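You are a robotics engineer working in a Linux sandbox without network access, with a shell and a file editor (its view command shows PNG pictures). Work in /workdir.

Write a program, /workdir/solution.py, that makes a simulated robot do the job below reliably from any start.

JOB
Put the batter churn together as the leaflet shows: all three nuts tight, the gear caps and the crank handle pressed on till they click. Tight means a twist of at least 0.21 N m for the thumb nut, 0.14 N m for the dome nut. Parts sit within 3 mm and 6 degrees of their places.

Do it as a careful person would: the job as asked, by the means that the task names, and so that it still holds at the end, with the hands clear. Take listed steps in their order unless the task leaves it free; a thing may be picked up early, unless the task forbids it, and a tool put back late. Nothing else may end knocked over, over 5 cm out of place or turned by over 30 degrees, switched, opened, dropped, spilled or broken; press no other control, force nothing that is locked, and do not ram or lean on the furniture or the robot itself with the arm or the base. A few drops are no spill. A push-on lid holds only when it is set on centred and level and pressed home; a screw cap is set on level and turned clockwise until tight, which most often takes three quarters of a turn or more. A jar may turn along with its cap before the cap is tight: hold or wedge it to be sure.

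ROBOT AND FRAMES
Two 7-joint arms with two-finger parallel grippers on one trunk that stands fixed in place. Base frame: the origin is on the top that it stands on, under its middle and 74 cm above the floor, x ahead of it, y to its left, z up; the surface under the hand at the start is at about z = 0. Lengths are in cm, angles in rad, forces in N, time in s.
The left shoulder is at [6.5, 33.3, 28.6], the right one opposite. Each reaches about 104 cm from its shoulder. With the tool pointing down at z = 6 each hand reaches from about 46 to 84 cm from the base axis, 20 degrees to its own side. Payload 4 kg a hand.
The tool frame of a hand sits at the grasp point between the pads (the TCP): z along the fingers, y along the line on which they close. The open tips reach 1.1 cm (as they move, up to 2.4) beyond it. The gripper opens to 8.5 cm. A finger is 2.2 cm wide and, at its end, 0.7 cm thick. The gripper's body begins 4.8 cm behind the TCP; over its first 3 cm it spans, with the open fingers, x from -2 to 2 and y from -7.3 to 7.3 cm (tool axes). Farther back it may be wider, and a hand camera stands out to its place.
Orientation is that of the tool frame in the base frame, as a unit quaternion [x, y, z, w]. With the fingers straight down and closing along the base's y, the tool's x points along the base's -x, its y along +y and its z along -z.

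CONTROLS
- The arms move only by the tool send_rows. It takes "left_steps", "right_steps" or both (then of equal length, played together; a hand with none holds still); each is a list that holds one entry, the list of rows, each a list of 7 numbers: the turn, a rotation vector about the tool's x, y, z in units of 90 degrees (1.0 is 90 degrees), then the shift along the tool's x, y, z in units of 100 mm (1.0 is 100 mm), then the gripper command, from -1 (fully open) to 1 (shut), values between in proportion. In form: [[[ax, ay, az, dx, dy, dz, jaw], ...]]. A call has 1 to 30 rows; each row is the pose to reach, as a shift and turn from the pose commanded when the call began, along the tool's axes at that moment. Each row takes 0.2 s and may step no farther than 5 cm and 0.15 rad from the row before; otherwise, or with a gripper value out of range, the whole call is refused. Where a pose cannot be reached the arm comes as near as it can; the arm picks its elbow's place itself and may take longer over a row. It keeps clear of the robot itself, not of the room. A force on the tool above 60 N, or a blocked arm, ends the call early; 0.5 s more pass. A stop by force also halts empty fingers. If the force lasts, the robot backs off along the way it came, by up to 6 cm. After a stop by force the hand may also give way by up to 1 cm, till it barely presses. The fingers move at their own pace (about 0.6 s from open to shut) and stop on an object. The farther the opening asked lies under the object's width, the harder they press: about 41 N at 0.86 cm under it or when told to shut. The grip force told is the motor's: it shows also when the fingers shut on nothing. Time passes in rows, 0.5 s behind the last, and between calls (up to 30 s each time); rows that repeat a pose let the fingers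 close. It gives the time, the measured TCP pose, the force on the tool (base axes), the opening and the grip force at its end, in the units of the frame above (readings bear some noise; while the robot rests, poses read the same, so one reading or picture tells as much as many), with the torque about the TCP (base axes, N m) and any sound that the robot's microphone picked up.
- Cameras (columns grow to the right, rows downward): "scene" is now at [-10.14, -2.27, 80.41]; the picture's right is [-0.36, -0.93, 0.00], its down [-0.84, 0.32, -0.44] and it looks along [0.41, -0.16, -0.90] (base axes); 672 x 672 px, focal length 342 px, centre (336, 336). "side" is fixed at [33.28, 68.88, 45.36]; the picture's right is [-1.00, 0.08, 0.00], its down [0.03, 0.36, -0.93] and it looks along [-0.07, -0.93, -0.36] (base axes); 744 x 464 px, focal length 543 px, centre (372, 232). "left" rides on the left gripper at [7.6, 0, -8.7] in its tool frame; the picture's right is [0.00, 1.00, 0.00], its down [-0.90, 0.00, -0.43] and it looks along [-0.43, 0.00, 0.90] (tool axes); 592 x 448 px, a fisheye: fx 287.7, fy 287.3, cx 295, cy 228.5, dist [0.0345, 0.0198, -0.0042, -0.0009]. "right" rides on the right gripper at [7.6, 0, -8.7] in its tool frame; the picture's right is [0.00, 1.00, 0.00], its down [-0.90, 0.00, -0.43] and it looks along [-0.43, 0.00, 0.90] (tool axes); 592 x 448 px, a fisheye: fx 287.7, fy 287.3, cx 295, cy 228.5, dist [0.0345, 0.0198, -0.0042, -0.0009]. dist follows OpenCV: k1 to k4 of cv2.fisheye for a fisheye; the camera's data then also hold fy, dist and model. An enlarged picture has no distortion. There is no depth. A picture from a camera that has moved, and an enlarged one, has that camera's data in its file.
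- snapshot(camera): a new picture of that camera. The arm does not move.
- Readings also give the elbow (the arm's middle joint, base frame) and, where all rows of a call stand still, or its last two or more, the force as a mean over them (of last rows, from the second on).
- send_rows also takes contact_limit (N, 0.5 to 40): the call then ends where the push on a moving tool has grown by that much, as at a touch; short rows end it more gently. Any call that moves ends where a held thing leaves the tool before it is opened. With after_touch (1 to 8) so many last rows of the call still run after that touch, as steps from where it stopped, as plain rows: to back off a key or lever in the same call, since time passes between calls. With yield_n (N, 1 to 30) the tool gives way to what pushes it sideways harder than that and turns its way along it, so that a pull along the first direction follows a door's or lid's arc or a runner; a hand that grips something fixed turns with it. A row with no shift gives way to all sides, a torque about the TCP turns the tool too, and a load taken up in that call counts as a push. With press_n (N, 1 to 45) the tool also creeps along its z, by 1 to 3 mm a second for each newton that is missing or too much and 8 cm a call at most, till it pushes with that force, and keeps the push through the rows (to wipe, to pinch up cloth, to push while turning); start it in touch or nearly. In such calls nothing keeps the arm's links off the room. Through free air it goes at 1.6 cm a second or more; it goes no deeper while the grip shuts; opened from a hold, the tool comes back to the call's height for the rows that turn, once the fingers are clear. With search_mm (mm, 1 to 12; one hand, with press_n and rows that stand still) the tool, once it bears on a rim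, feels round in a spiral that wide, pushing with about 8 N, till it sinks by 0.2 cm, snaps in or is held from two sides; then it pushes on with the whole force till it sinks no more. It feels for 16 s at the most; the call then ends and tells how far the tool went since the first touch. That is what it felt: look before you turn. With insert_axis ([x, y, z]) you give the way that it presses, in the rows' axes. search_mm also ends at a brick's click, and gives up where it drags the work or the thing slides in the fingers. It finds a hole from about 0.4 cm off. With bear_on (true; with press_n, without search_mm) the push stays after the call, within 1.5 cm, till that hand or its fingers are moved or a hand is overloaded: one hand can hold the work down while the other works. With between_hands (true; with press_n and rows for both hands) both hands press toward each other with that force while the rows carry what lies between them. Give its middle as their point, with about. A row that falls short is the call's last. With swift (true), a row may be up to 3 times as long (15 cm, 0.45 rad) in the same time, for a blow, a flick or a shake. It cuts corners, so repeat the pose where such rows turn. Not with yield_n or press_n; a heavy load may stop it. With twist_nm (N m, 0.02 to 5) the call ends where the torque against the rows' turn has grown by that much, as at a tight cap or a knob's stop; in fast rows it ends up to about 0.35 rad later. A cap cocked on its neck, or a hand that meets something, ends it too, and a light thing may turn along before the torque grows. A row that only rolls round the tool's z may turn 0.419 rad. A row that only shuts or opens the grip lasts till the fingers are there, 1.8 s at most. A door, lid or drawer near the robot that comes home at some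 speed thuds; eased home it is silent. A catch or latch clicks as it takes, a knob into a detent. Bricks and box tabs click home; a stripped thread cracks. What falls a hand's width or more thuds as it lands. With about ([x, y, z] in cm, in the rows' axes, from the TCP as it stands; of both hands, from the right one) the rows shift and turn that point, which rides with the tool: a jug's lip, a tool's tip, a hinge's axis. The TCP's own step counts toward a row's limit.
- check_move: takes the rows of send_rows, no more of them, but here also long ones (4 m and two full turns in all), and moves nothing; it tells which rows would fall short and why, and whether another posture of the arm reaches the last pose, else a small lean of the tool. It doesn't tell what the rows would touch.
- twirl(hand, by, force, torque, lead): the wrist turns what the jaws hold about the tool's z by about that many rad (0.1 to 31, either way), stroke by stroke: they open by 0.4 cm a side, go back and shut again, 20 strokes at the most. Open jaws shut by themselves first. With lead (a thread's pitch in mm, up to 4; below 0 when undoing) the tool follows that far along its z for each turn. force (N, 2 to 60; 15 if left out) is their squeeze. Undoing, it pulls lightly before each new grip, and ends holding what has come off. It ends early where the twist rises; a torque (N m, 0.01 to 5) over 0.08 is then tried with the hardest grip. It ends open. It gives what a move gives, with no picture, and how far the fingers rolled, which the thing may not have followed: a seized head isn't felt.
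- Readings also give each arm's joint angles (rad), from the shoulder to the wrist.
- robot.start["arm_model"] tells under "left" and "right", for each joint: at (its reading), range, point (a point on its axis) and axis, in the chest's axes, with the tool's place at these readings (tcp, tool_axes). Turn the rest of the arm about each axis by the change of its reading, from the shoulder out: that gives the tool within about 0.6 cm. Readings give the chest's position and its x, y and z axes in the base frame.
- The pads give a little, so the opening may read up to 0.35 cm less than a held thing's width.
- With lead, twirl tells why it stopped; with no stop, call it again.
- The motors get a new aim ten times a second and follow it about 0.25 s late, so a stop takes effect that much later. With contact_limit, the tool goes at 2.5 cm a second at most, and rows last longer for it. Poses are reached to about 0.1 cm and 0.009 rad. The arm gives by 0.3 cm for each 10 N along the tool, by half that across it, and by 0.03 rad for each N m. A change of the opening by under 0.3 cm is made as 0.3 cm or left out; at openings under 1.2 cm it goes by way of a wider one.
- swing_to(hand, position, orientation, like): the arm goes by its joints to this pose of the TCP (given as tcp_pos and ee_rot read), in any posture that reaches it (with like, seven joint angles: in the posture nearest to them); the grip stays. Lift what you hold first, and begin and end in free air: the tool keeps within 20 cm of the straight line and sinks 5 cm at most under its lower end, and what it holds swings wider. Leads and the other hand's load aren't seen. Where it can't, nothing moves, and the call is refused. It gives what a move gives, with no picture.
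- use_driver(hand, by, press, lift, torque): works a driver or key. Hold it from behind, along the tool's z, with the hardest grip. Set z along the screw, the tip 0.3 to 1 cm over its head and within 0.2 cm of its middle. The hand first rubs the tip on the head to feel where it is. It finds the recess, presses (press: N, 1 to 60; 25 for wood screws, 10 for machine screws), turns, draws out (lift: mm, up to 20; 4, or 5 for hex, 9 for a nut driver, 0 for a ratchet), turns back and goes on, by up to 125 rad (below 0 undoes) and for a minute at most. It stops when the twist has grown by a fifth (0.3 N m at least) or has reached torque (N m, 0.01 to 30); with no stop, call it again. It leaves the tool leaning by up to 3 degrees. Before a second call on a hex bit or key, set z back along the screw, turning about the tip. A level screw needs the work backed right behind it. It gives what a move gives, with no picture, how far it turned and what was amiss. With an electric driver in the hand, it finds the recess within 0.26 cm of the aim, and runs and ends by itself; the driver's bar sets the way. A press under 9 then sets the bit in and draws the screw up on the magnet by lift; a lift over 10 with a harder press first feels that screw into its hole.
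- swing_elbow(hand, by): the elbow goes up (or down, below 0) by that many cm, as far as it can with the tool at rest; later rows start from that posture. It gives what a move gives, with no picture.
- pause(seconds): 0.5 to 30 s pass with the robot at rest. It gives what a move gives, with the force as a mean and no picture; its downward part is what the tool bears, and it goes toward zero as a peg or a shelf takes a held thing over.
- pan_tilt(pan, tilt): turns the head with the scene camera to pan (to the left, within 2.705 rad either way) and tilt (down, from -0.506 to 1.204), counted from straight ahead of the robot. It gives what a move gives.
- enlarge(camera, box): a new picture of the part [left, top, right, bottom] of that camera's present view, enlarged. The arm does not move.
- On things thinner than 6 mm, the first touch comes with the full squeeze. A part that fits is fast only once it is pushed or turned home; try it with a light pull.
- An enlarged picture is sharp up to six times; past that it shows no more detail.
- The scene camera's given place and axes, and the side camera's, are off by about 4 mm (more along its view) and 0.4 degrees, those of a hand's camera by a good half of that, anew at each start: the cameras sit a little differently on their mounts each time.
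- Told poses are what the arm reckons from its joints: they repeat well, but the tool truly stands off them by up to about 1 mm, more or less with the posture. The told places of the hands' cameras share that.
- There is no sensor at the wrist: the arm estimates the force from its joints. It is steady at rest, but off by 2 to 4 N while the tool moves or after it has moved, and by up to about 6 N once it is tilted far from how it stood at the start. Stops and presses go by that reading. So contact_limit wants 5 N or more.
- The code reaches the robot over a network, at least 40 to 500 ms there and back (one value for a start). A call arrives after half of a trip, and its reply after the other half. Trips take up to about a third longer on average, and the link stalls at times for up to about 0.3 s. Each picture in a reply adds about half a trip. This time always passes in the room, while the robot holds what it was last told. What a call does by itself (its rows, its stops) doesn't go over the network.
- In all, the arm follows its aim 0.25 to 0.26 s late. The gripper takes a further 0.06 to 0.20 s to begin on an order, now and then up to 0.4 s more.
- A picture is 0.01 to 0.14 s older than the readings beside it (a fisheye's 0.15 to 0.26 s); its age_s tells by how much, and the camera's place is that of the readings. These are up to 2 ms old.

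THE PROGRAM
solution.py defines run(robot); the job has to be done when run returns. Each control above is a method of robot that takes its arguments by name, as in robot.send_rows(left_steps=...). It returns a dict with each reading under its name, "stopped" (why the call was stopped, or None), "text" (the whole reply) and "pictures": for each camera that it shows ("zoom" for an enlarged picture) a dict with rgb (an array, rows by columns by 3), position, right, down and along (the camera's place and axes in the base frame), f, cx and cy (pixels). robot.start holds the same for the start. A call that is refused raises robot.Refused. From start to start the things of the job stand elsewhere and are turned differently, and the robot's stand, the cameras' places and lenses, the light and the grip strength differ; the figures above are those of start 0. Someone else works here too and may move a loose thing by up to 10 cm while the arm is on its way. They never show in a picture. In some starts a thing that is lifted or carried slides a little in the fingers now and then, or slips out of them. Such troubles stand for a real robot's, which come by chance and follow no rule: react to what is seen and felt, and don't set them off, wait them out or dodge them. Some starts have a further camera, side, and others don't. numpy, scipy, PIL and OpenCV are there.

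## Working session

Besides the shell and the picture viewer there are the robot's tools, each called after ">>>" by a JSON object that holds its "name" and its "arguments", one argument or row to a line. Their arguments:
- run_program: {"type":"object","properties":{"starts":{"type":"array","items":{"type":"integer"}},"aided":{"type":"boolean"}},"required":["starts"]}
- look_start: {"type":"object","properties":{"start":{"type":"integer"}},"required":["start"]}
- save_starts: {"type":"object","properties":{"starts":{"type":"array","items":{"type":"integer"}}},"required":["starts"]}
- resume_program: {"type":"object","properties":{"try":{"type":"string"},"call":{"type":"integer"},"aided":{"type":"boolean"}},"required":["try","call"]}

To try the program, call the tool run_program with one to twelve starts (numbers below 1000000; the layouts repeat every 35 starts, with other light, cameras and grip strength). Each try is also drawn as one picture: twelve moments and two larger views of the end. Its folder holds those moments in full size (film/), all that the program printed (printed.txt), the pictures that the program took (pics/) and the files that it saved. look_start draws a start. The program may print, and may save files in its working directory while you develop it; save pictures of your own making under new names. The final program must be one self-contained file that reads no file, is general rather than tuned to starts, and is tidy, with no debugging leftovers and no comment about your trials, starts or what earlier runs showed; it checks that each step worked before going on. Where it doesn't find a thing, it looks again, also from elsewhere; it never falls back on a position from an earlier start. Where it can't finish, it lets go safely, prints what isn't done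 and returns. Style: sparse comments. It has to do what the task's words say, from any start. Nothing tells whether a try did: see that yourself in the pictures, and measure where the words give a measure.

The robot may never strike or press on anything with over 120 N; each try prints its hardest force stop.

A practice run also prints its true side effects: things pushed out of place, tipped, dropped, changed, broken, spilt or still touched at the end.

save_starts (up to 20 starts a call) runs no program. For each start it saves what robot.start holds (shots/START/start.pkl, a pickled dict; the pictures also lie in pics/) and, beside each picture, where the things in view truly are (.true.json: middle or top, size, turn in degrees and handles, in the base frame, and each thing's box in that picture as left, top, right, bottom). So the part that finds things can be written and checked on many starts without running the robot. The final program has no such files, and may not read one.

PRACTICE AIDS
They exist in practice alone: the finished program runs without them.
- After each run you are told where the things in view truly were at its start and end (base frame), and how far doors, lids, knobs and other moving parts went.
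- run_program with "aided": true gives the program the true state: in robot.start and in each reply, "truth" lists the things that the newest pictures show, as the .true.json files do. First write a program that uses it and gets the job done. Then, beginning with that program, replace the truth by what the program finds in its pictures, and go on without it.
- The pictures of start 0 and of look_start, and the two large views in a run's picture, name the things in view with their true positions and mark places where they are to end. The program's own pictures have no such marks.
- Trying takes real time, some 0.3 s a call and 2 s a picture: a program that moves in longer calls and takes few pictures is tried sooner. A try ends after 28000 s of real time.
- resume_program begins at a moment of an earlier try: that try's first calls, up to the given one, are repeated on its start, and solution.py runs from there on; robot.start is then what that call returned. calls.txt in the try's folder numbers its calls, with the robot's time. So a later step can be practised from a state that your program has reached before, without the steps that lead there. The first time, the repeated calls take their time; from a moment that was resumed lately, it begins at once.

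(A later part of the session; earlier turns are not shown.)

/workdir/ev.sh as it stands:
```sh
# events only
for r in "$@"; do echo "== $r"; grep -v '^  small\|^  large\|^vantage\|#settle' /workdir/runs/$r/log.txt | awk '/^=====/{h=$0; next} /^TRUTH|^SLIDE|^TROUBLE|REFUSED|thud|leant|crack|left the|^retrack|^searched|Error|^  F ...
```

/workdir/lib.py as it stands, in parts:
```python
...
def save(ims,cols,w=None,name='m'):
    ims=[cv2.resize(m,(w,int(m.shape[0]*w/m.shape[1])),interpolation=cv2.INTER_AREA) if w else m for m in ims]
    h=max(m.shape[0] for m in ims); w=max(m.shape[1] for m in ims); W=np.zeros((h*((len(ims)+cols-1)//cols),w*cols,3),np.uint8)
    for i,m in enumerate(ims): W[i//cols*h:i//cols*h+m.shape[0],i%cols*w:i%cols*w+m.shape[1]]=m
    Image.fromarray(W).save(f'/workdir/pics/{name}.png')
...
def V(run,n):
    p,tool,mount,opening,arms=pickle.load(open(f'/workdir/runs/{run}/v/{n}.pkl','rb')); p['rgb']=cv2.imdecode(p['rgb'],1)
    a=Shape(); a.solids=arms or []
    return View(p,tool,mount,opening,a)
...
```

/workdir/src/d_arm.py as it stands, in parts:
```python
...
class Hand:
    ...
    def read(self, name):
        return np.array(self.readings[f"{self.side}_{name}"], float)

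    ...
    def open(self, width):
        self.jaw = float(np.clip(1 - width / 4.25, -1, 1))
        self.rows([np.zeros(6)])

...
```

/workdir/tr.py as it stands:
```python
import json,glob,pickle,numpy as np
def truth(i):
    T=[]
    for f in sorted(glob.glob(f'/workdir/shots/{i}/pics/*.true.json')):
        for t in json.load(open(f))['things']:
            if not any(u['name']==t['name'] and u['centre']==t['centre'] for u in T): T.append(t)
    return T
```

```bash
cd /workdir && cat > ex.sh <<'E'
# ex.sh RUN PATTERN BEFORE AFTER [nth] [width]
n=$(grep -n "$2" /workdir/runs/$1/log.txt | sed -n "${5:-1}p" | cut -d: -f1)
sed -n "$((n-$3)),$((n+$4))p" /workdir/runs/$1/log.txt | grep -v '^  small\|^ R \|#settle' | sed "s/  */ /g; s/\[ /[/g; s/ \]/]/g; s/{'contact_limit': \([0-9]*\)}/cl\1/; s/, /,/g; s/ send_//" | cut -c1-${6:-130}
E
sh ex.sh 023_start10 '===== wiper' 0 24; echo; sh ex.sh 023_start18 '===== bridge' 2 16; echo; sh ex.sh 023_start17 'met something' 7 0
```

```text
===== wiper right 1.54 lean 0.0 [43.85 -58.4 5.2]
 #299 t904 l swing [38.38,17.33,38.05] F [1.1,-2.4,0.2] w 4.47 0.1 
 #300 t907 l swing [34.4,44.25,36.86] F [-1.2,-1.8,0.3] w 4.47 0.1 
 #301 t910 l swing [15.05,56.28,35.03] F [-0.3,-2.5,-1.9] w 4.47 0.1 
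 #302 t911 r 1r j0.22 [15.08,-56.33,35.02] F [-0.3,-1.9,-0.3] w 3.41 0.0 
 #303 t915 r swing [40.45,-51.35,18.3] F [-1.0,0.1,0.1] w 3.41 0.1 
far wiper 116 0.66 103 [0. -0.16 -0.08 -0.01 -0. -0.]
 #306 t918 r 4r j0.22 [44.07,-58.41,12.74] F [-0.6,-1.6,-1.2] w 3.41 0.0 
near 117 0.64 173 0.64 [43.99 -58.34 7.98] tilt 0.013
 #309 t921 r 1r j0.22 [44.05,-58.4,12.94] F [0.1,-2.5,-1.7] w 3.41 0.1 
 #310 t923 r 6r j0.22 cl9 [44.04,-58.38,10.58] F [-0.6,-1.1,0.0] w 3.41 0.0 
 #311 t924 r 1r j1.00 [44.02,-58.36,10.57] F [-0.5,-0.9,0.1] w 1.61 42.2 
grip 1.61
 #312 t927 r 10r j1.00 cl20 [43.97,-58.34,15.54] F [-0.2,0.2,-1.4] w 1.61 41.8 
held 118 [0.55,0.58,0.73] 2 [1.71 -0.1 -1.21 -0.02 -1.46 -0.04]
TROUBLE the wiper cannot be brought over its place
 #315 t932 r 10r j1.00 cl20 [43.97,-58.37,20.04] F [-0.7,0.1,0.1] w 1.61 42.2 
TROUBLE the wiper cannot be brought over its place
 #316 t935 r 10r j1.00 cl20 [43.99,-58.38,24.57] F [-0.9,-2.1,0.4] w 1.61 42.0 
TROUBLE the wiper cannot be brought over its place
 #317 t938 r 10r j1.00 cl20 [43.96,-58.38,29.1] F [-1.2,-0.2,-1.8] w 1.61 42.0 
 #318 t942 r swing [41.61,-30.08,13.28] F [-0.7,0.6,0.7] w 1.61 42.3 
 #319 t944 r 5r j1.00 cl7 [41.59,-30.07,11.31] F [-0.9,-0.3,-1.0] w 1.61 41.3 
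 #320 t948 r 17r j1.00 cl6 [41.62,-30.05,9.92] F [-1.9,0.1,0.1] w 1.61 41.8 STOP row 17 (right hand): touch 
LEFT 321 bowl wiper [39.9,-30.0,0.8] 0.0 88

confirm 84 0.81 119 [0.2 0.59 0.35 -0.02 -0.05 0.] [33.39 -20.4 1.5]
CHECKPOINT bowl1 call 149 real 582
===== bridge right 0.52 lean 0.0 [13.95 4.97 5.06]
 #150 t304 r 1r j0.41 [26.0,-16.27,12.93] F [1.2,0.8,-2.7] w 2.48 0.1 
 #151 t310 r swing [20.39,1.71,17.19] F [2.4,-0.4,0.0] w 2.48 0.1 
far bridge 85 0.56 366 [0.09 -0.05 0.18 0.02 0. 0.]
 #156 t315 r 4r j0.41 [13.38,5.19,11.84] F [0.8,1.1,-0.2] w 2.48 0.1 
near 90 0.54 670 0.55 [14.23 4.95 2.84] tilt 0.037
 #161 t318 r 1r j0.41 [13.94,5.12,11.97] F [-0.4,-0.2,0.1] w 2.48 0.0 
 #162 t321 r 11r j0.41 cl9 [14.05,5.01,7.63] F [1.3,0.3,0.7] w 2.48 0.0 
 #163 t323 r 1r j1.00 [14.04,5.03,7.63] F [1.4,0.6,0.2] w 0.8 21.7 
grip 0.8
 #164 t326 r 10r j1.00 cl20 [14.11,5.04,12.17] F [0.0,-0.8,-6.3] w 0.8 21.6 
held 91 [0.05,0.09,0.19] 1 [0.04 -0.2 -0.02 0.16 -0.1 0.17]
TROUBLE the bridge has shifted in the fingers
 #169 t332 r 10r j1.00 cl20 [14.07,4.97,16.67] F [1.1,-0.2,-5.5] w 0.8 21.9 
SLIDE 170 churn bridge [0.09 0.02 5.07] -> [0.85 -0.04 5.3] at [28.6 -9.6 16.2] -158.0 17
 #170 t336 r swing [28.61,-10.33,21.52] F [0.4,2.8,-4.3] w 0.56 20.7 
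SLIDE 171 churn bridge [0.85 -0.04 5.3] -> [-12.24 3.02 22.85] at [19. -33.6 1.9] 134.0 117

 #427 t1080 l swing [11.19,-16.92,10.75] F [0.1,-1.5,-1.4] w 4.08 0.0 
far small gear 139 0.92 96 [0.17 0.2 -0.04 0. -0. 0.]
TRUTH 430 small gear [16.6,-14.8,1.3] -72.0 0 -> [18.8,-16.9,1.3] -72.0 0
 #430 t1083 l 4r j0.05 [18.27,-20.16,5.19] F [0.9,0.2,-0.4] w 4.08 0.1 
near 140 0.89 192 0.92 [18.28 -20.17 0.33] tilt 0.002
 #433 t1086 l 1r j0.05 [18.28,-20.17,5.1] F [0.0,-0.2,0.1] w 4.08 0.0 
 #434 t1087 l 6r j0.05 cl9 [18.29,-20.21,4.4] F [1.4,0.7,-0.4] w 4.08 0.0 STOP row 5 (left hand): touch 
TROUBLE the fingers met something at the small gear
```

```bash
cd /workdir && W=150 sh ev.sh 023_start13 | tail -32; grep -n 'bowl' runs/023_start13/truth.txt | tail -4
```

```text
== 023_start13
===== bowl left 0.4 lean 0.12 [42.19 44.38 3.97]
TRUTH 112 steel mixing bowl [42.4, 44.8, 3.8] -77.0 0 -> [42.6, 44.9, 3.8] -75.0 0
TRUTH 143 steel mixing bowl [36.8, 7.6, 5.7] -126.0 2 -> [36.9, 7.6, 5.5] -126.0 3
===== at thumb nut right 0.0
===== thumb nut left 1.05 lean 0.15 [24.73 -24.17 0.94]
TRUTH 250 thumb nut [25.1, -23.9, 1.0] -91.0 0 -> [28.4, -19.7, 1.0] -88.0 0
TROUBLE the thumb nut is not where it was
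===== at thumb nut left 0.04
===== wiper left 1.57 lean 0.0 [45.68 -21.44 5.1]
TRUTH 325 bowl wiper [45.4, -21.4, 5.3] -93.0 0 -> [45.3, -21.4, 5.3] -93.0 2
TRUTH 325 bowl wiper [45.1, -26.8, 5.3] -93.0 0 -> [44.9, -26.8, 5.3] -93.0 0
TRUTH 353 bowl wiper [43.0, 6.8, 9.0] -5.0 4 -> [43.2, 6.8, 8.9] -5.0 0
===== stage beater right 1.24 4.41 0.7 [43.77 -42.5 1.27] [53.67 -35.68 1.9]
TROUBLE the beater has shifted in the fingers
TROUBLE the beater cannot be brought over its place
TROUBLE the beater cannot be brought over its place
===== stage beater right 1.25 5.32 0.7 [48.63 -35.97 1.72] [50.67 -35.68 1.9]
TRUTH 422 wire beater [48.7, -36.0, 1.7] -82.0 86 -> [48.6, -36.0, 1.8] 20.0 88
TRUTH 429 wire beater [52.7, -37.7, 1.8] -141.0 89 -> [52.6, -37.9, 1.8] -150.0 88
===== beater left 4.1 lean 0.5 [52.69 -37.68 1.71]
TROUBLE the fingers met something at the beater
===== beater left 4.89 lean 0.5 [52.61 -37.82 1.59]
TROUBLE the fingers met something at the beater
===== beater left 4.18 lean 0.5 [52.6 -37.78 1.62]
TROUBLE the fingers met something at the beater
===== beater left 4.0 lean 0.5 [52.6 -37.75 1.72]
TROUBLE the fingers met something at the beater
real 1475 cpu 160 calls 478 pics 167
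106:383 bowl wiper [30.5, 8.1, 16.6] 174.0 1
107:384 bowl wiper [30.6, 8.1, 15.0] 174.0 1
108:385 bowl wiper [30.5, 8.0, 10.4] 174.0 1
109:386 bowl wiper [30.5, 8.1, 8.9] 174.0 1
```

```bash
cd /workdir && grep wiper runs/023_start10/truth.txt | head -3; sh ex.sh 023_start13 '^lowered' 6 6 1; echo;  sh ex.sh 023_start13 'has shifted' 9 12 1; echo; sh ex.sh 023_start13 'met something' 5 0 1; grep beater runs/023_start13/truth.txt | head -8
```

```text
312 bowl wiper [44.0, -58.3, 10.3] -80.0 0
314 bowl wiper [44.0, -58.3, 10.3] -80.0 0
315 bowl wiper [44.0, -58.3, 14.8] -80.0 0
seat 76 0.68 154 [0.95 0.68 0.97 -0. 0. 0.02]
 #138 t237 l 5r j1.00 [37.19,15.78,12.49] F [2.7,0.1,-2.4] w 0.32 22.7 
held 80 [0.57,0.6,0.59] 0 [0.01 0.11 0. 0. 0. -0.04]
 #141 t241 l 5r j1.00 [37.25,15.79,12.3] F [1.6,-1.2,-2.3] w 0.32 22.5 
 #142 t245 l 19r j1.00 cl7 [37.31,15.81,11.16] F [0.3,-1.0,-1.9] w 0.32 22.4 STOP row 18 (left hand): touch 
lowered 0.2 [0.51 0.38]
LEFT 143 steel mixing bowl [36.9,7.6,5.5] -126.0 3
TRUTH 143 steel mixing bowl [36.8,7.6,5.7] -126.0 2 -> [36.9,7.6,5.5] -126.0 3
 #143 t246 l 1r j0.71 [37.22,15.75,11.13] F [2.4,-0.2,-1.4] w 1.27 0.0 
 #144 t248 l 4r j0.71 [37.31,16.12,13.64] F [1.0,0.3,-1.2] w 1.27 0.1 
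confirm 81 0.56 116 [0.29 0.17 -0. 0.05 0.16 0.] [36.77 7.44 1.5]
CHECKPOINT bowl1 call 146 real 535

far beater 155 0.66 240 [-0.1 -0.26 -0.04 -0.01 0.02 -0.07]
 #396 t998 r 4r j0.44 [38.98,-40.57,5.32] F [-2.1,0.4,-1.6] w 2.28 0.0 
near 156 0.52 618 0.45 [41.09 -41.8 1.9] tilt 1.484
 #399 t1000 r 1r j0.44 [38.9,-40.51,5.5] F [-1.4,1.2,-2.3] w 2.28 0.1 
 #400 t1001 r 5r j0.44 cl9 [38.82,-41.0,3.72] F [0.4,0.2,0.2] w 2.28 0.1 
 #401 t1002 r 1r j1.00 [38.82,-41.0,3.72] F [0.1,0.1,0.4] w 0.91 26.6 
grip 0.91
 #402 t1005 r 9r j1.00 cl20 [38.82,-41.02,8.21] F [-0.9,-0.1,-3.6] w 0.68 25.4 
held 157 [0.29,0.3,0.35] 0 [-0.09 -0.02 -0.01 -0. 0.01 -0.04]
TROUBLE the beater has shifted in the fingers
 #405 t1010 r 9r j1.00 cl20 [38.84,-41.01,12.77] F [-0.4,-1.9,-2.8] w 0.68 26.1 
TROUBLE the beater cannot be brought over its place
 #406 t1012 r 9r j1.00 cl20 [38.79,-41.01,17.26] F [0.4,-1.5,-3.5] w 0.68 26.2 
TROUBLE the beater cannot be brought over its place
 #407 t1015 r 9r j1.00 cl20 [38.81,-41.0,21.82] F [0.3,-0.1,-1.5] w 0.68 26.5 
 #408 t1025 r swing [53.93,-35.22,7.01] F [-2.2,-0.7,-1.2] w 0.68 26.6 
 #409 t1026 r 5r j1.00 cl7 [53.91,-35.26,5.0] F [-0.8,0.9,0.1] w 0.68 26.7 
 #410 t1030 r 17r j1.00 cl6 [53.9,-35.24,3.46] F [-0.2,0.7,2.9] w 0.68 26.7 
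LEFT 411 wire beater [48.7,-36.0,1.7] -83.0 87
 #411 t1031 r 1r j0.68 [53.89,-35.24,3.32] F [-0.7,1.3,1.2] w 1.41 0.2 
 #412 t1033 r 4r j0.68 [54.01,-33.93,6.0] F [-1.5,-0.4,-2.0] w 1.41 0.0 
===== stage beater right 1.25 5.32 0.7 [48.63 -35.97 1.72] [50.67 -35.68 1.9]

far beater 161 0.55 394 [0.06 0.19 -0. 0. 0.02 0.41]
 #439 t1105 l 5r j0.44 [46.73,-28.48,4.36] F [0.8,-0.2,7.8] w 2.28 0.1 
near 162 0.49 779 0.5 [50.63 -35.81 1.68] tilt 1.541
 #442 t1107 l 2r j0.44 [47.03,-31.54,4.35] F [0.4,6.7,18.0] w 2.43 3.0 
 #443 t1108 l 7r j0.44 cl9 [47.18,-31.97,4.38] F [1.6,1.6,3.6] w 2.32 0.1 STOP row 3 (left hand): touch 
TROUBLE the fingers met something at the beater
402 wire beater [44.0, -42.2, 6.1] -121.0 84
404 wire beater [44.0, -42.2, 6.1] -121.0 84
405 wire beater [44.0, -42.2, 10.7] -121.0 84
406 wire beater [43.9, -42.2, 15.2] -121.0 84
407 wire beater [43.9, -42.2, 19.7] -121.0 84
408 wire beater [48.7, -36.0, 5.2] -81.0 86
409 wire beater [48.7, -36.0, 3.2] -81.0 86
410 wire beater [48.7, -36.0, 1.7] -82.0 86
```

```bash
cd /workdir && cat > v1.py <<'E'
exec(open('lib.py').read())
import sys
ims=[]
for a in sys.argv[3:]:
    r,n=a.split(':'); ims.append(np.clip(V(r,int(n)).rgb*1.4,0,255).astype(np.uint8))
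save(ims,int(sys.argv[1]),int(sys.argv[2]))
E
n=$(grep -B1 'has shifted' runs/023_start13/log.txt | head -1 | cut -d' ' -f2); m=$(grep '^confirm' runs/023_start13/log.txt | head -1 | cut -d' ' -f2); python v1.py 3 440 023_start10:118 023_start18:91 023_start18:92 023_start18:93 023_start13:$n 023_start13:$m
```

```text
(no output)
```

View /workdir/pics/m.png

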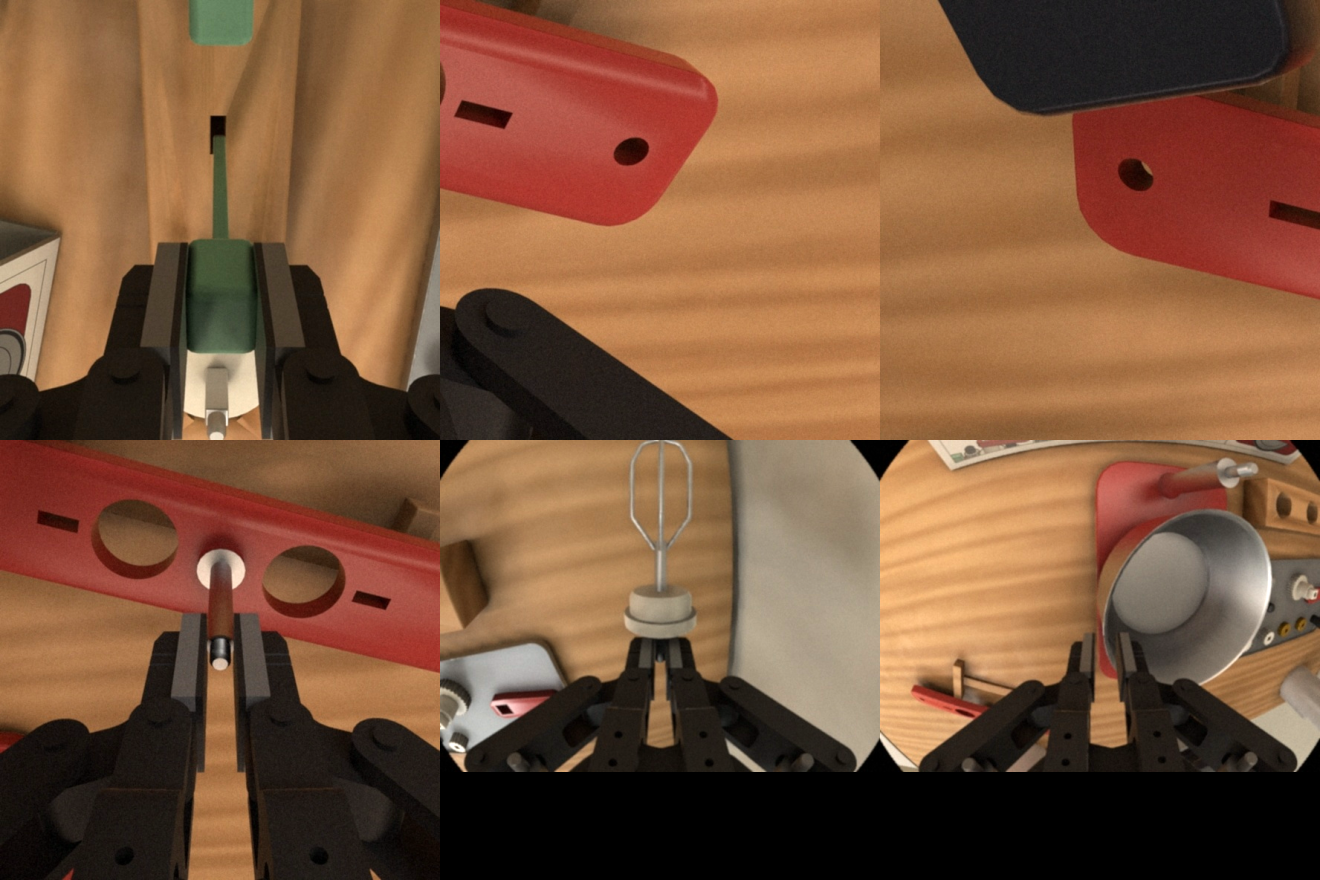

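```bash
cd /workdir && grep -H '^SLIDE' runs/023*/log.txt | sed 's/  */ /g; s/\[ /[/g; s/ \]/]/g; s/runs.023_start//; s/.log.txt:SLIDE//' | cut -c1-125 | head -30; for s in 4 9 10 11 12 13 14 15 16 17 18 19; do echo -n "$s: "; grep ' R rack' runs/023_start$s/log.txt | sed 's/  */ /g' | tr '\n' ' '; done; echo; grep bridge runs/023_start18/truth.txt | head -3
```

```text
10 115 steel mixing bowl [0.09 7.58 4.64] -> [6.48 4.29 19.39] at [41.4 0. 3.8] 88.0 0
11 542 gear cap [-0.16 0.01 2.08] -> [-0.04 0.03 1.78] at [25. 12. 14.6] -114.0 0
12 210 thumb nut [-0.07 0.07 1.83] -> [-0.08 0.03 2.14] at [33.3 23.4 22.] -100.0 0
14 409 wire beater [3.92 -0.14 5.53] -> [4.2 -0.08 4.91] at [33.7 16.2 10.6] -95.0 5
14 410 wire beater [4.2 -0.08 4.91] -> [4.38 0.03 4.53] at [33.7 16. 8.8] -93.0 7
15 568 wire beater [3.58 0.07 5.63] -> [3.94 -0.05 5.32] at [34.9 -9.1 10.5] 119.0 8
15 570 wire beater [3.94 -0.05 5.32] -> [3.89 0.04 4.9] at [34.7 -9. 9.5] 166.0 11
15 571 wire beater [3.89 0.04 4.9] -> [3.39 -0.09 5.46] at [35. -8.3 24.2] 165.0 2
15 691 gear cap [-0.15 -0.06 2.13] -> [-0.17 -0.04 1.78] at [35.3 -1.6 14.6] -71.0 0
16 112 steel mixing bowl [0.05 7.53 4.83] -> [0.11 7.49 5.32] at [33.8 5. 18.2] -6.0 0
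16 427 wire beater [4.47 -0.05 4.79] -> [6.83 3.65 10.86] at [10.2 -6.3 1.6] -65.0 85
18 170 churn bridge [0.09 0.02 5.07] -> [0.85 -0.04 5.3] at [28.6 -9.6 16.2] -158.0 17
18 171 churn bridge [0.85 -0.04 5.3] -> [-12.24 3.02 22.85] at [19. -33.6 1.9] 134.0 117
19 467 wire beater [4.61 -0.02 4.74] -> [4.81 0.01 4.39] at [20.3 -17.1 18.] -64.0 4
19 623 gear cap [-0.27 0.06 2.22] -> [-0.2 -0.01 1.9] at [20.2 -17.4 14.6] -80.0 0
4 606 wire beater [3.4 -0.14 5.74] -> [3.75 0.03 5.86] at [19.7 13.1 29.8] 96.0 2
4 719 gear cap [-0.11 0.03 2.06] -> [-0.07 -0.02 1.74] at [29.9 7.3 14.6] -117.0 0
4 748 gear cap [-0.07 -0.03 2.15] -> [-0.13 0.06 1.8] at [23.2 6. 14.6] -73.0 1
4 821 crank arm [-2.27 -0.06 2.47] -> [-2.25 -0.08 2.79] at [30. -14.4 14.3] -142.0 15
9 553 gear cap [-0.09 -0.06 2.2] -> [-0.11 -0.09 1.89] at [29.7 -22.2 14.6] -112.0 0
9 729 crank handle [-0.04 0.05 1.69] -> [-0.19 0.03 1.28] at [31.1 -12.8 17.9] 18.0 6
4:  R rack [ 45.4 -25.4 2. ] 0.83  9:  R rack [ 40.1 -51.7 2. ] 0.75  10:  R rack [ 43.2 -54.1 2. ] 0.65  11:  R rack [ 39.7 -10. 2. ] 0.79  12:  R rack [ 46.6 -19.9 2. ] 0.75  13:  R rack [ 45.3 -17.3 2. ] 0.72  14:  R rack [ 44.5 -22.6 2. ] 0.74  15:  R rack [ 47.3 -37.2 2. ] 0.79  16:  R rack [ 45.7 -45.1 2. ] 0.8  17:  R rack [ 44.5 -24.5 2. ] 0.78  18:  R rack [ 46.2 -50.4 2. ] 0.75  19:  R rack [ 46.7 -49.8 2. ] 0.83  
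164 churn bridge [14.2, 5.0, 7.1] -114.0 0
166 churn bridge [14.2, 5.0, 7.1] -114.0 0
167 churn bridge [14.2, 5.0, 7.1] -114.0 0
```

```bash
cd /workdir && W=140 sh ev.sh 023_start4 | awk '/stage|===== beater/{c=1} c' | grep -v '^SLIDE\|thumb\|wiper\|small gear\|crank\|gear cap' | head -44
```

```text
===== stage beater right 1.32 4.46 3.8 [60.07 -21.89 1.66] [62.67 -26.68 1.9]
TROUBLE the beater is not where it was
===== stage beater right 1.56 4.86 3.8 [60.13 -21.7 1.38] [50.67 -26.68 1.9]
TROUBLE the beater is not where it was
===== stage beater right 2.02 5.23 3.8 [60.13 -21.71 1.41] [50.67 -26.68 1.9]
TRUTH 407 wire beater [42.3, -8.8, 1.8] 92.0 87 -> [42.2, -8.8, 1.6] 95.0 85
TROUBLE the beater lies awkwardly
===== stage beater right 1.48 6.36 2.45 [48.47 22.66 1.28] [44.54 20.99 1.9]
TROUBLE the beater is not rightly in the fingers
===== stage beater right 0.97 5.95 3.8 [42.66 -8.92 1.59] [42.32 -5.67 1.9]
TROUBLE the fingers met something at the beater
===== stage beater right 0.76 4.87 2.45 [48.24 22.8 1.7] [44.54 20.99 1.9]
TROUBLE the beater is not where it was
===== stage beater right 1.16 5.78 2.45 [48.06 22.92 1.92] [44.54 20.99 1.9]
TROUBLE the beater is not rightly in the fingers
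===== stage beater right 1.31 6.0 2.45 [48.24 22.9 1.65] [44.54 20.99 1.9]
TRUTH 528 wire beater [48.1, 22.8, 1.8] 127.0 88 -> [48.1, 22.9, 1.8] 125.0 88
TROUBLE the beater is not rightly in the fingers
===== stage beater right 1.77 6.33 2.45 [48.26 22.84 1.72] [44.54 20.99 1.9]
TRUTH 540 wire beater [48.1, 22.9, 1.8] 125.0 88 -> [47.9, 23.1, 1.8] 123.0 87
TROUBLE the beater is not rightly in the fingers
===== stage beater right 2.09 7.52 2.45 [48.15 23.14 1.32] [44.54 20.99 1.9]
TROUBLE the beater is not rightly in the fingers
===== stage beater left 1.27 6.53 2.45 [48.28 23.08 1.7] [45.01 20.54 1.9]
TROUBLE the beater is not rightly in the fingers
===== beater right 5.94 lean 0.65 [45.05 23.33 1.81]
TRUTH 600 wire beater [45.0, 23.4, 1.8] 0.0 88 -> [45.2, 23.4, 1.9] -1.0 88
searched -0.32 [-6.57 -0.56]
===== at dome nut left 0.0
TROUBLE there is no free way for the arm
TROUBLE there is no free way for the arm
real 2703 cpu 334 calls 936 pics 269
```

```bash
cd /workdir; wc -l src/*.py; cat build.sh; cat src/a_geometry.py src/b_shapes.py
```

```text
    97 src/a_geometry.py
   313 src/b_shapes.py
   266 src/c_vision.py
   196 src/d_arm.py
   266 src/e_world.py
   123 src/f_plan.py
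   138 src/g_robot.py
   400 src/h_job.py
   168 src/i_run.py
    39 src/x_job.py
    39 src/x_job0.py
    76 src/x_lib.py
    11 src/x_test.py
    96 src/z_debug.py
  2228 total
cd /workdir; cat src/[a-i]_*.py "$@" src/z_debug.py > solution.py; python -c "import ast;ast.parse(open('solution.py').read())"
"""Assembles the batter churn with two arms and their hand cameras. Lengths in cm, angles in rad."""
import collections
import contextlib
import itertools

import cv2
import numpy as np
from scipy.sparse.csgraph import dijkstra
from scipy.spatial import ConvexHull, cKDTree
from scipy.spatial.transform import Rotation

PI = np.pi
X, Y, UP = np.eye(3)


class Trouble(Exception):
    """A step did not work out."""


class Lost(Trouble):
    """A thing has to be looked for."""

    def __init__(self, thing, how):
        super().__init__(f"the {thing.kind.name} {how}")
        self.thing = thing


# ---------------------------------------------------------------- poses

def wrap(angle, period=2 * PI):
    return (angle + period / 2) % period - period / 2


def unit(v):
    return v / (np.linalg.norm(v, axis=-1, keepdims=True) + 1e-12)


def frame(position=(0, 0, 0), axes=None):
    pose = np.eye(4)
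    pose[:3, 3] = position
    if axes is not None:
        pose[:3, :3] = axes
    return pose


def shift(x=0.0, y=0.0, z=0.0):
    return frame((x, y, z))


def turn(axis, angle):
    return frame(axes=cv2.Rodrigues(np.asarray(axis, float) * angle)[0])


def twist(six):
    return frame(six[:3], cv2.Rodrigues(np.array(six[3:6], float))[0])


def six_of(pose):
    return np.r_[pose[:3, 3], Rotation.from_matrix(pose[:3, :3]).as_rotvec()]


def inverse(pose):
    return frame(-pose[:3, :3].T @ pose[:3, 3], pose[:3, :3].T)


def apply(pose, points):
    return np.asarray(points, float) @ pose[:3, :3].T + pose[:3, 3]


def upright(position, yaw=0.0):
    return frame(position) @ turn(UP, yaw)


def along(position, z_axis, x_hint):
    z = unit(np.asarray(z_axis, float))
    y = unit(np.cross(z, x_hint))
    return frame(position, np.column_stack([np.cross(y, z), y, z]))


def yaw_of(pose):
    return np.arctan2(pose[1, 0], pose[0, 0])


def tilt_of(pose):
    return np.arccos(np.clip(pose[2, 2], -1, 1))


def heading(angle):
    return np.array([np.cos(angle), np.sin(angle), 0.0])


def apart(a, b):
    return np.linalg.norm(np.asarray(a)[:2] - np.asarray(b)[:2])


DOWN = frame(axes=np.diag([1.0, -1.0, -1.0]))


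# ---------------------------------------------------------------- shapes

# How a face differs from what lies beside it, as a direction in log RGB.
ANY = (0, 0, 0)
LIGHT = (0.58, 0.58, 0.58)
DARK = (-0.58, -0.58, -0.58)
RED = (0.8, -0.6, -0.2)
GREEN = (-0.9, 0.7, 0.2)
BRASS = (0.4, 0.4, -0.8)
PALE = (-0.7, 0.2, 0.7)
UNSEEN = (np.nan,) * 3


def ring(radius, count=24):
    angles = np.arange(count) * 2 * PI / count
    return radius * np.column_stack([np.cos(angles), np.sin(angles)])


def oblong(half_x, half_y, corner=0.0):
    if not corner:
        return np.array([(1, 1), (-1, 1), (-1, -1), (1, -1)]) * (half_x, half_y)
    return np.array([oblong(half_x - corner, half_y - corner)[k] + corner * heading((k + j / 4) * PI / 2)[:2]
                     for k in range(4) for j in range(5)])


def toothed(root, tip, count):
    steps = ((-0.29, root), (-0.16, tip), (0.16, tip), (0.29, root))
    return np.array([radius * heading((k + part) * 2 * PI / count)[:2] for k in range(count) for part, radius in steps])


def lifted(outline, z, at=(0, 0)):
    return np.column_stack([outline + at, np.full(len(outline), float(z))])


class Shape:
    """A rigid thing as edges to look for, convex solids that hide edges, and points to keep clear of.

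    An edge row holds a point, its tangent, the normals of its two faces, and
    its contrast as an outline and as a crease.
    """

    def __init__(self, spacing=0.25):
        self.spacing = spacing
        self.edges = np.zeros((0, 6, 3))
        self.cloud = np.zeros((0, 3))
        self.cones = []
        self.solids = []

    def edge(self, a, b, face, other, outline=ANY, crease=ANY):
        count = max(1, int(np.linalg.norm(b - a) / self.spacing))
        rows = [(a + (b - a) * (k + 1) / (count + 1), unit(b - a), face, other, outline, crease) for k in range(count)]
        self.edges = np.concatenate([self.edges, np.array(rows, float)])
        return self

    def rim(self, outline, z, at=(0, 0), tones=(ANY, ANY), hole=False, under=False, slope=0.0):
        corners = lifted(outline, z, at)
        for a, b in zip(corners, np.roll(corners, -1, 0)):
            side = unit(np.cross(b - a, UP)) * (-1 if hole else 1)
            self.edge(a, b, -UP if under else UP, unit(side + slope * UP), *tones)
        return self

    def circle(self, radius, z, at=(0, 0), **options):
        count = int(np.clip(2 * PI * radius / self.spacing, 16, 72))
        return self.rim(ring(radius / np.cos(PI / count), count), z, at, **options)

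    def solid(self, corners):
        hull = ConvexHull(corners)
        self.solids.append(np.unique(hull.equations.round(4), axis=0))
        points = []
        for a, b, c in corners[hull.simplices]:
            n = int(max(np.linalg.norm(b - a), np.linalg.norm(c - a), np.linalg.norm(c - b)) / (3 * self.spacing)) + 1
            i, j = np.triu_indices(n + 1)
            points.append(a + np.outer(i, b - a) / n + np.outer(n - j, c - a) / n)
        points = np.concatenate(points)
        keep = np.unique(np.round(points / (2 * self.spacing)), axis=0, return_index=True)[1]
        self.cloud = np.concatenate([self.cloud, points[keep]])
        return self

    def slab(self, outline, z0, z1, at=(0, 0)):
        return self.solid(np.concatenate([lifted(outline, z0, at), lifted(outline, z1, at)]))

    def tube(self, a, b, radius):
        length = np.linalg.norm(np.subtract(b, a))
        rings = [lifted(ring(share * radius, 10), z) for share, z in
                 ((0.6, -0.9 * radius), (1.03, -0.3 * radius), (1.03, length + 0.3 * radius), (0.6, length + 0.9 * radius))]
        return self.solid(apply(along(a, np.subtract(b, a), (1, 0.3, 0.1)), np.concatenate(rings)))

    def prism(self, outline, z0, z1, at=(0, 0), tone=ANY, crease=LIGHT, base=True, uprights=False):
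        self.slab(outline, z0, z1, at).rim(outline, z1, at, (tone, crease))
        if base:
            self.rim(outline, z0, at, (tone, UNSEEN), under=True)
        if uprights:
            low = lifted(outline, z0, at)
            sides = unit(np.cross(np.roll(low, -1, 0) - low, UP))
            for corner, face, other in zip(low, sides, np.roll(sides, 1, 0)):
                self.edge(corner, corner + (z1 - z0) * UP, face, other, tone, UNSEEN)
        return self

    def rod(self, a, b, r0, r1, tone=ANY):
        self.cones.append((np.array(a, float), np.array(b, float), r0, r1, tone))
        return self

    def cone(self, z0, z1, r0, r1=None, at=(0, 0), tone=ANY, top=LIGHT, base=True, sides=True):
        r1 = r0 if r1 is None else r1
        slope = (r0 - r1) / (z1 - z0)
        self.solid(np.concatenate([lifted(ring(r0, 16), z0, at), lifted(ring(r1, 16), z1, at)]))
        if sides:
            self.rod((*at, z0), (*at, z1), r0, r1, tone)
        if top is not None:
            self.circle(r1, z1, at, tones=(tone, top), slope=slope)
        if base:
            self.circle(r0, z0, at, tones=(tone, ANY), under=True, slope=slope)
        return self

    def moved(self, pose):
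        copy = Shape(self.spacing)
        copy.edges = self.edges.copy()
        copy.edges[:, 0] = apply(pose, self.edges[:, 0])
        copy.edges[:, 1:4] = self.edges[:, 1:4] @ pose[:3, :3].T
        copy.cloud = apply(pose, self.cloud)
        copy.cones = [(apply(pose, a), apply(pose, b), *rest) for a, b, *rest in self.cones]
        copy.solids = [planes @ inverse(pose) for planes in self.solids]
        return copy

    def __add__(self, other):
        both = Shape(self.spacing)
        both.edges = np.concatenate([self.edges, other.edges])
        both.cloud = np.concatenate([self.cloud, other.cloud])
        both.cones, both.solids = self.cones + other.cones, self.solids + other.solids
        return both

    def hides(self, points, eye, inset=0.03):
        hidden = np.zeros(len(points), bool)
        for planes in self.solids:
            depth = points @ planes[:, :3].T + planes[:, 3] + inset
            rate = (eye - points) @ planes[:, :3].T
            cross = -depth / np.where(abs(rate) < 1e-9, 1e-9, rate)
            enter = np.where(rate <= -1e-9, cross, 0).max(1)
            leave = np.where(rate > -1e-9, cross, 1).min(1)
            hidden |= enter < leave
        return hidden

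    def seen_from(self, eye):
        """Rows of point, tangent, outward direction and contrast for the edges that show."""
        point, tangent, face, other, outline, crease = self.edges.transpose(1, 0, 2)
        sight = unit(eye - point)
        first, second = (face * sight).sum(1), (other * sight).sum(1)
        both = ((first > 0) & (second > 0))[:, None]
        tone = np.where(both & (second > 0.06)[:, None], crease, outline)
        rows = [np.stack([point, tangent, np.where(both, other, face + other), tone], 1)[(first > 0) | (second > 0)]]
        for a, b, r0, r1, tone in self.cones:
            length, axis = np.linalg.norm(b - a), unit(b - a)
            rise = (eye - a) @ axis
            across = eye - a - rise * axis
            cosine = (r0 + (r1 - r0) * rise / length) / (np.linalg.norm(across) + 1e-9)
            if abs(cosine) > 0.95:
                continue
            count = max(1, int(length / self.spacing))
            for sign in (1, -1):
                out = cosine * unit(across) + sign * np.sqrt(1 - cosine ** 2) * np.cross(axis, unit(across))
                start, run = a + r0 * out, b - a + (r1 - r0) * out
                rows.append(np.array([(start + run * (k + 1) / (count + 1), unit(run), out, tone) for k in range(count)]))
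        rows = np.concatenate(rows)
        rows = rows[~np.isnan(rows[:, 3, 0])]
        return rows[~self.hides(rows[:, 0], eye)]


# Places on the foot, and on the bridge as counted from the middle of its top.
POST_X, FOOT_TOP, BOWL_Z, BRIDGE_TOP, STUD_TOP = 10.8, 1.2, 1.4, 11.4, 12.5
BEATER_X, SLOT_X, GEAR_Z, CAP_Z, CRANK_Z, DOME_Z, PIN_TOP = 3.4, 6.3, 0.7, 2.5, 4.1, 5.3, 6.2
CRANK_REACH, CRANK_THICK = 5.75, 1.1
SMALL_TEETH, LARGE_TEETH = 16, 29
TRAY_TOP, LEAFLET_DEPTH = 0.4, 21.0


def pin_shape(radius, length, chamfer):
    shape = Shape(0.1).cone(0, length - 1.3 * chamfer, radius, top=None, base=False)
    return shape.cone(length - 1.3 * chamfer, length, radius, radius - chamfer, top=ANY, base=False, sides=False)


def stud_shape():
    return pin_shape(0.4, STUD_TOP - BRIDGE_TOP, 0.1)


def spindle_tip_shape():
    return pin_shape(0.3, PIN_TOP - DOME_Z, 0.1)


def crank_pin_shape():
    return Shape(0.07).circle(0.35, 1.3, tones=(PALE, PALE)).circle(0.27, 1.4, tones=(PALE, ANY))


def foot_shape():
    shape = Shape(0.6).prism(oblong(13, 7.5, 2.5), 0, FOOT_TOP, tone=RED, crease=UNSEEN, base=False)
    for x in (POST_X, -POST_X):
        post = Shape(0.15).circle(1.0, 10.2, (x, 0), tones=(PALE, PALE)).slab(ring(0.4, 8), 10.2, STUD_TOP - 0.1, (x, 0))
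        shape = shape + post.circle(0.3, STUD_TOP, (x, 0)) + Shape(0.3).slab(ring(1.0, 16), FOOT_TOP, 10.2, (x, 0))
    return shape


def bowl_shape():
    shape = Shape(0.5).circle(8.24, 7.6, slope=-9).circle(5.84, 0.22, tones=(ANY, ANY)).slab(ring(6.0, 16), 0, 0.1)
    for k, wall in itertools.product(range(16), (((6.0, 0.05), (6.1, 0), (7.3, 2), (7.4, 2)), ((7.3, 2), (7.4, 2), (8.0, 7.5), (8.2, 7.5)))):
        shape.solid(np.array([r * heading((k + side) * PI / 8) + z * UP for side in (0, 1) for r, z in wall]))
    return shape


def bridge_shape():
    shape = Shape(0.7).prism(oblong(12.5, 2.7, 1.3), -1.2, 0, tone=RED, crease=UNSEEN)
    fine = Shape(0.25).cone(0, GEAR_Z, 0.9, tone=PALE, top=PALE, base=False, sides=False)
    fine.slab(ring(0.4, 12), GEAR_Z, DOME_Z).slab(ring(0.3, 8), DOME_Z, PIN_TOP - 0.1).circle(0.2, PIN_TOP)
    for sign in (1, -1):
        fine.circle(0.475, 0, (sign * POST_X, 0), tones=(ANY, LIGHT), hole=True)
        fine.circle(1.65, 0, (sign * BEATER_X, 0), tones=(RED, LIGHT), hole=True)
        fine.rim(oblong(0.76, 0.28), 0, (sign * SLOT_X, 0), (ANY, LIGHT), hole=True)
    return fine + shape


def thumb_nut_shape():
    knurl = ring(1, 48) * np.tile((1.39, 1.3), 24)[:, None]
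    shape = Shape(0.1).rim(knurl, 1.12, tones=(BRASS, UNSEEN)).rim(knurl, 0.075, tones=(BRASS, UNSEEN), under=True)
    return shape.circle(0.43, 1.2, tones=(ANY, LIGHT), hole=True) + Shape(0.2).slab(ring(1.32, 16), 0.05, 1.15)


def wiper_shape():
    head = Shape(0.2).prism(oblong(0.87, 0.79, 0.2), 0.05, 1.92, tone=GREEN, crease=UNSEEN, uprights=True)
    blade = Shape(0.3).prism(oblong(0.6, 0.2), -6.9, 0.1, tone=GREEN, crease=UNSEEN, base=False, uprights=True)
    return head + blade + Shape(0.05).slab(oblong(0.5, 0.15), -7.4, -7.3).rim(oblong(0.5, 0.15), -7.4, tones=(GREEN, UNSEEN), under=True)


def beater_shape():
    shape = Shape(0.22).cone(0, 0.7, 1.9, top=ANY).cone(-0.95, 0, 1.6, top=None, base=False)
    shape.cone(-1.2, -0.95, 1.43, 1.6, top=None).cone(-3.3, -1.2, 0.25, top=None, base=False)
    shape.prism(oblong(0.335, 0.335), 0.7, CAP_Z, crease=UNSEEN, base=False, uprights=True)
    return shape.cone(CAP_Z, 3.1, 0.28, top=None, base=False).cone(3.1, 3.2, 0.28, 0.21, top=ANY, base=False, sides=False)


def peg_shape():
    shape = Shape(0.07).rim(oblong(0.315, 0.315), CAP_Z, tones=(LIGHT, LIGHT)).rim(oblong(0.355, 0.355), CAP_Z, tones=(DARK, UNSEEN))
    return shape.rim(oblong(0.35, 0.35), 0.7, tones=(DARK, UNSEEN), under=True)


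def cage_shape():
    shape = Shape(0.4)
    wire = ((0.3, -3.3), (1.35, -4.9), (1.35, -7.5), (0.85, -8.5), (0, -8.75))
    for k in range(4):
        bends = [r * heading(k * PI / 2) + z * UP for r, z in wire]
        for a, b in zip(bends[:3], bends[1:]):
            shape.rod(a, b, 0.08, 0.08)
        shape.cloud = np.concatenate([shape.cloud, bends])
    return shape


def small_gear_shape():
    shape = Shape(0.1).rim(oblong(0.4, 0.4), 1.8, tones=(LIGHT, LIGHT), hole=True)
    shape.rim(toothed(1.11, 1.28, SMALL_TEETH), 1.8, tones=(ANY, LIGHT))
    return shape + Shape(0.2).slab(ring(1.12, 16), 0, 1.8)


def large_gear_shape():
    shape = Shape(0.2).slab(ring(2.1, 20), 0, 1.4).rim(toothed(2.09, 2.26, LARGE_TEETH), 1.4, tones=(ANY, LIGHT))
    shape.cone(1.4, 3.4, 1.25, top=ANY, base=False).prism(oblong(0.74, 0.74), 3.4, 4.5, base=False)
    return shape + Shape(0.12).circle(0.44, 4.5, tones=(LIGHT, LIGHT), hole=True)


def cap_shape():
    shape = Shape(0.15).cone(0, 1.0, 0.8, tone=DARK, top=UNSEEN)
    return shape.cone(1.0, 1.3, 0.8, 0.5, tone=DARK, base=False)


def crank_shape():
    half = [(6.7, 0.35), (6.05, 0.9), (0.8, 1.5), (-0.8, 1.5), (-1.5, 0.8)]
    outline = np.array(half + [(x, -y) for x, y in half[::-1]])
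    shape = Shape(0.25).prism(outline, 0, CRANK_THICK, tone=RED, crease=UNSEEN)
    shape.slab(ring(0.33, 12), CRANK_THICK, 2.4, (CRANK_REACH, 0)).circle(0.35, 2.4, (CRANK_REACH, 0), tones=(ANY, PALE))
    return shape + Shape(0.15).rim(oblong(0.8, 0.8), CRANK_THICK, tones=(RED, LIGHT), hole=True)


def dome_nut_shape():
    return Shape(0.2).cone(0, 1.2, 1.25, top=ANY).cone(1.2, 1.8, 1.25, 0.8, top=ANY, base=False)


def handle_shape():
    shape = Shape(0.2).cone(0, 1.7, 0.9, 1.05, tone=DARK, top=None).cone(1.7, 2.55, 1.05, 1.24, tone=DARK, top=UNSEEN, base=False)
    return shape.cone(2.55, 3.3, 1.24, 1.11, tone=DARK, top=UNSEEN, base=False).slab(ring(0.4, 8), 3.3, 3.6)


def tray_shape():
    shape = Shape(0.7).rim(oblong(14.5, 8.3, 1.0), 0.8, tones=(PALE, PALE))
    shape.cloud = shape.edges[:, 0] * (0.99, 0.98, 1.15)
    return shape


def rack_shape():
    shape = Shape(0.3).slab(oblong(12, 2.75), 0, 4.0) + Shape(1.0).rim(oblong(12, 2.75), 4.0)
    for x in (-9.4, -2.2):
        shape.circle(1.6, 4.0, (x, 0), tones=(LIGHT, LIGHT), hole=True)
    return shape


def leaflet_shape():
    corners = np.array([(0, 21.2, 0.1), (0, -21.2, 0.1), (15.4, -21.2, 26.9), (15.4, 21.2, 26.9)])
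    shape, face = Shape(0.6), unit(np.array([-26.8, 0, 15.4]))
    shape.solid(np.r_[corners, corners[2:] + 3 * X, corners[:2] + LEAFLET_DEPTH * X])
    for a, b in ((corners[0], corners[1]), (corners[1], corners[1:3].mean(0)), (corners[::3].mean(0), corners[0])):
        shape.edge(a, b, face, unit(np.cross(face, a - b)), PALE, PALE)
    return shape


def mast_shape():
    shape = Shape(0.8).slab(ring(5.8, 12), 0, 9).slab(oblong(8, 2.8), 8.5, 12.5)
    return shape.tube((-0.6, 0, 13), (-16.5, 0, 73), 2.5).tube((-16, 0, 77), (-13, 0, 85), 8)
```

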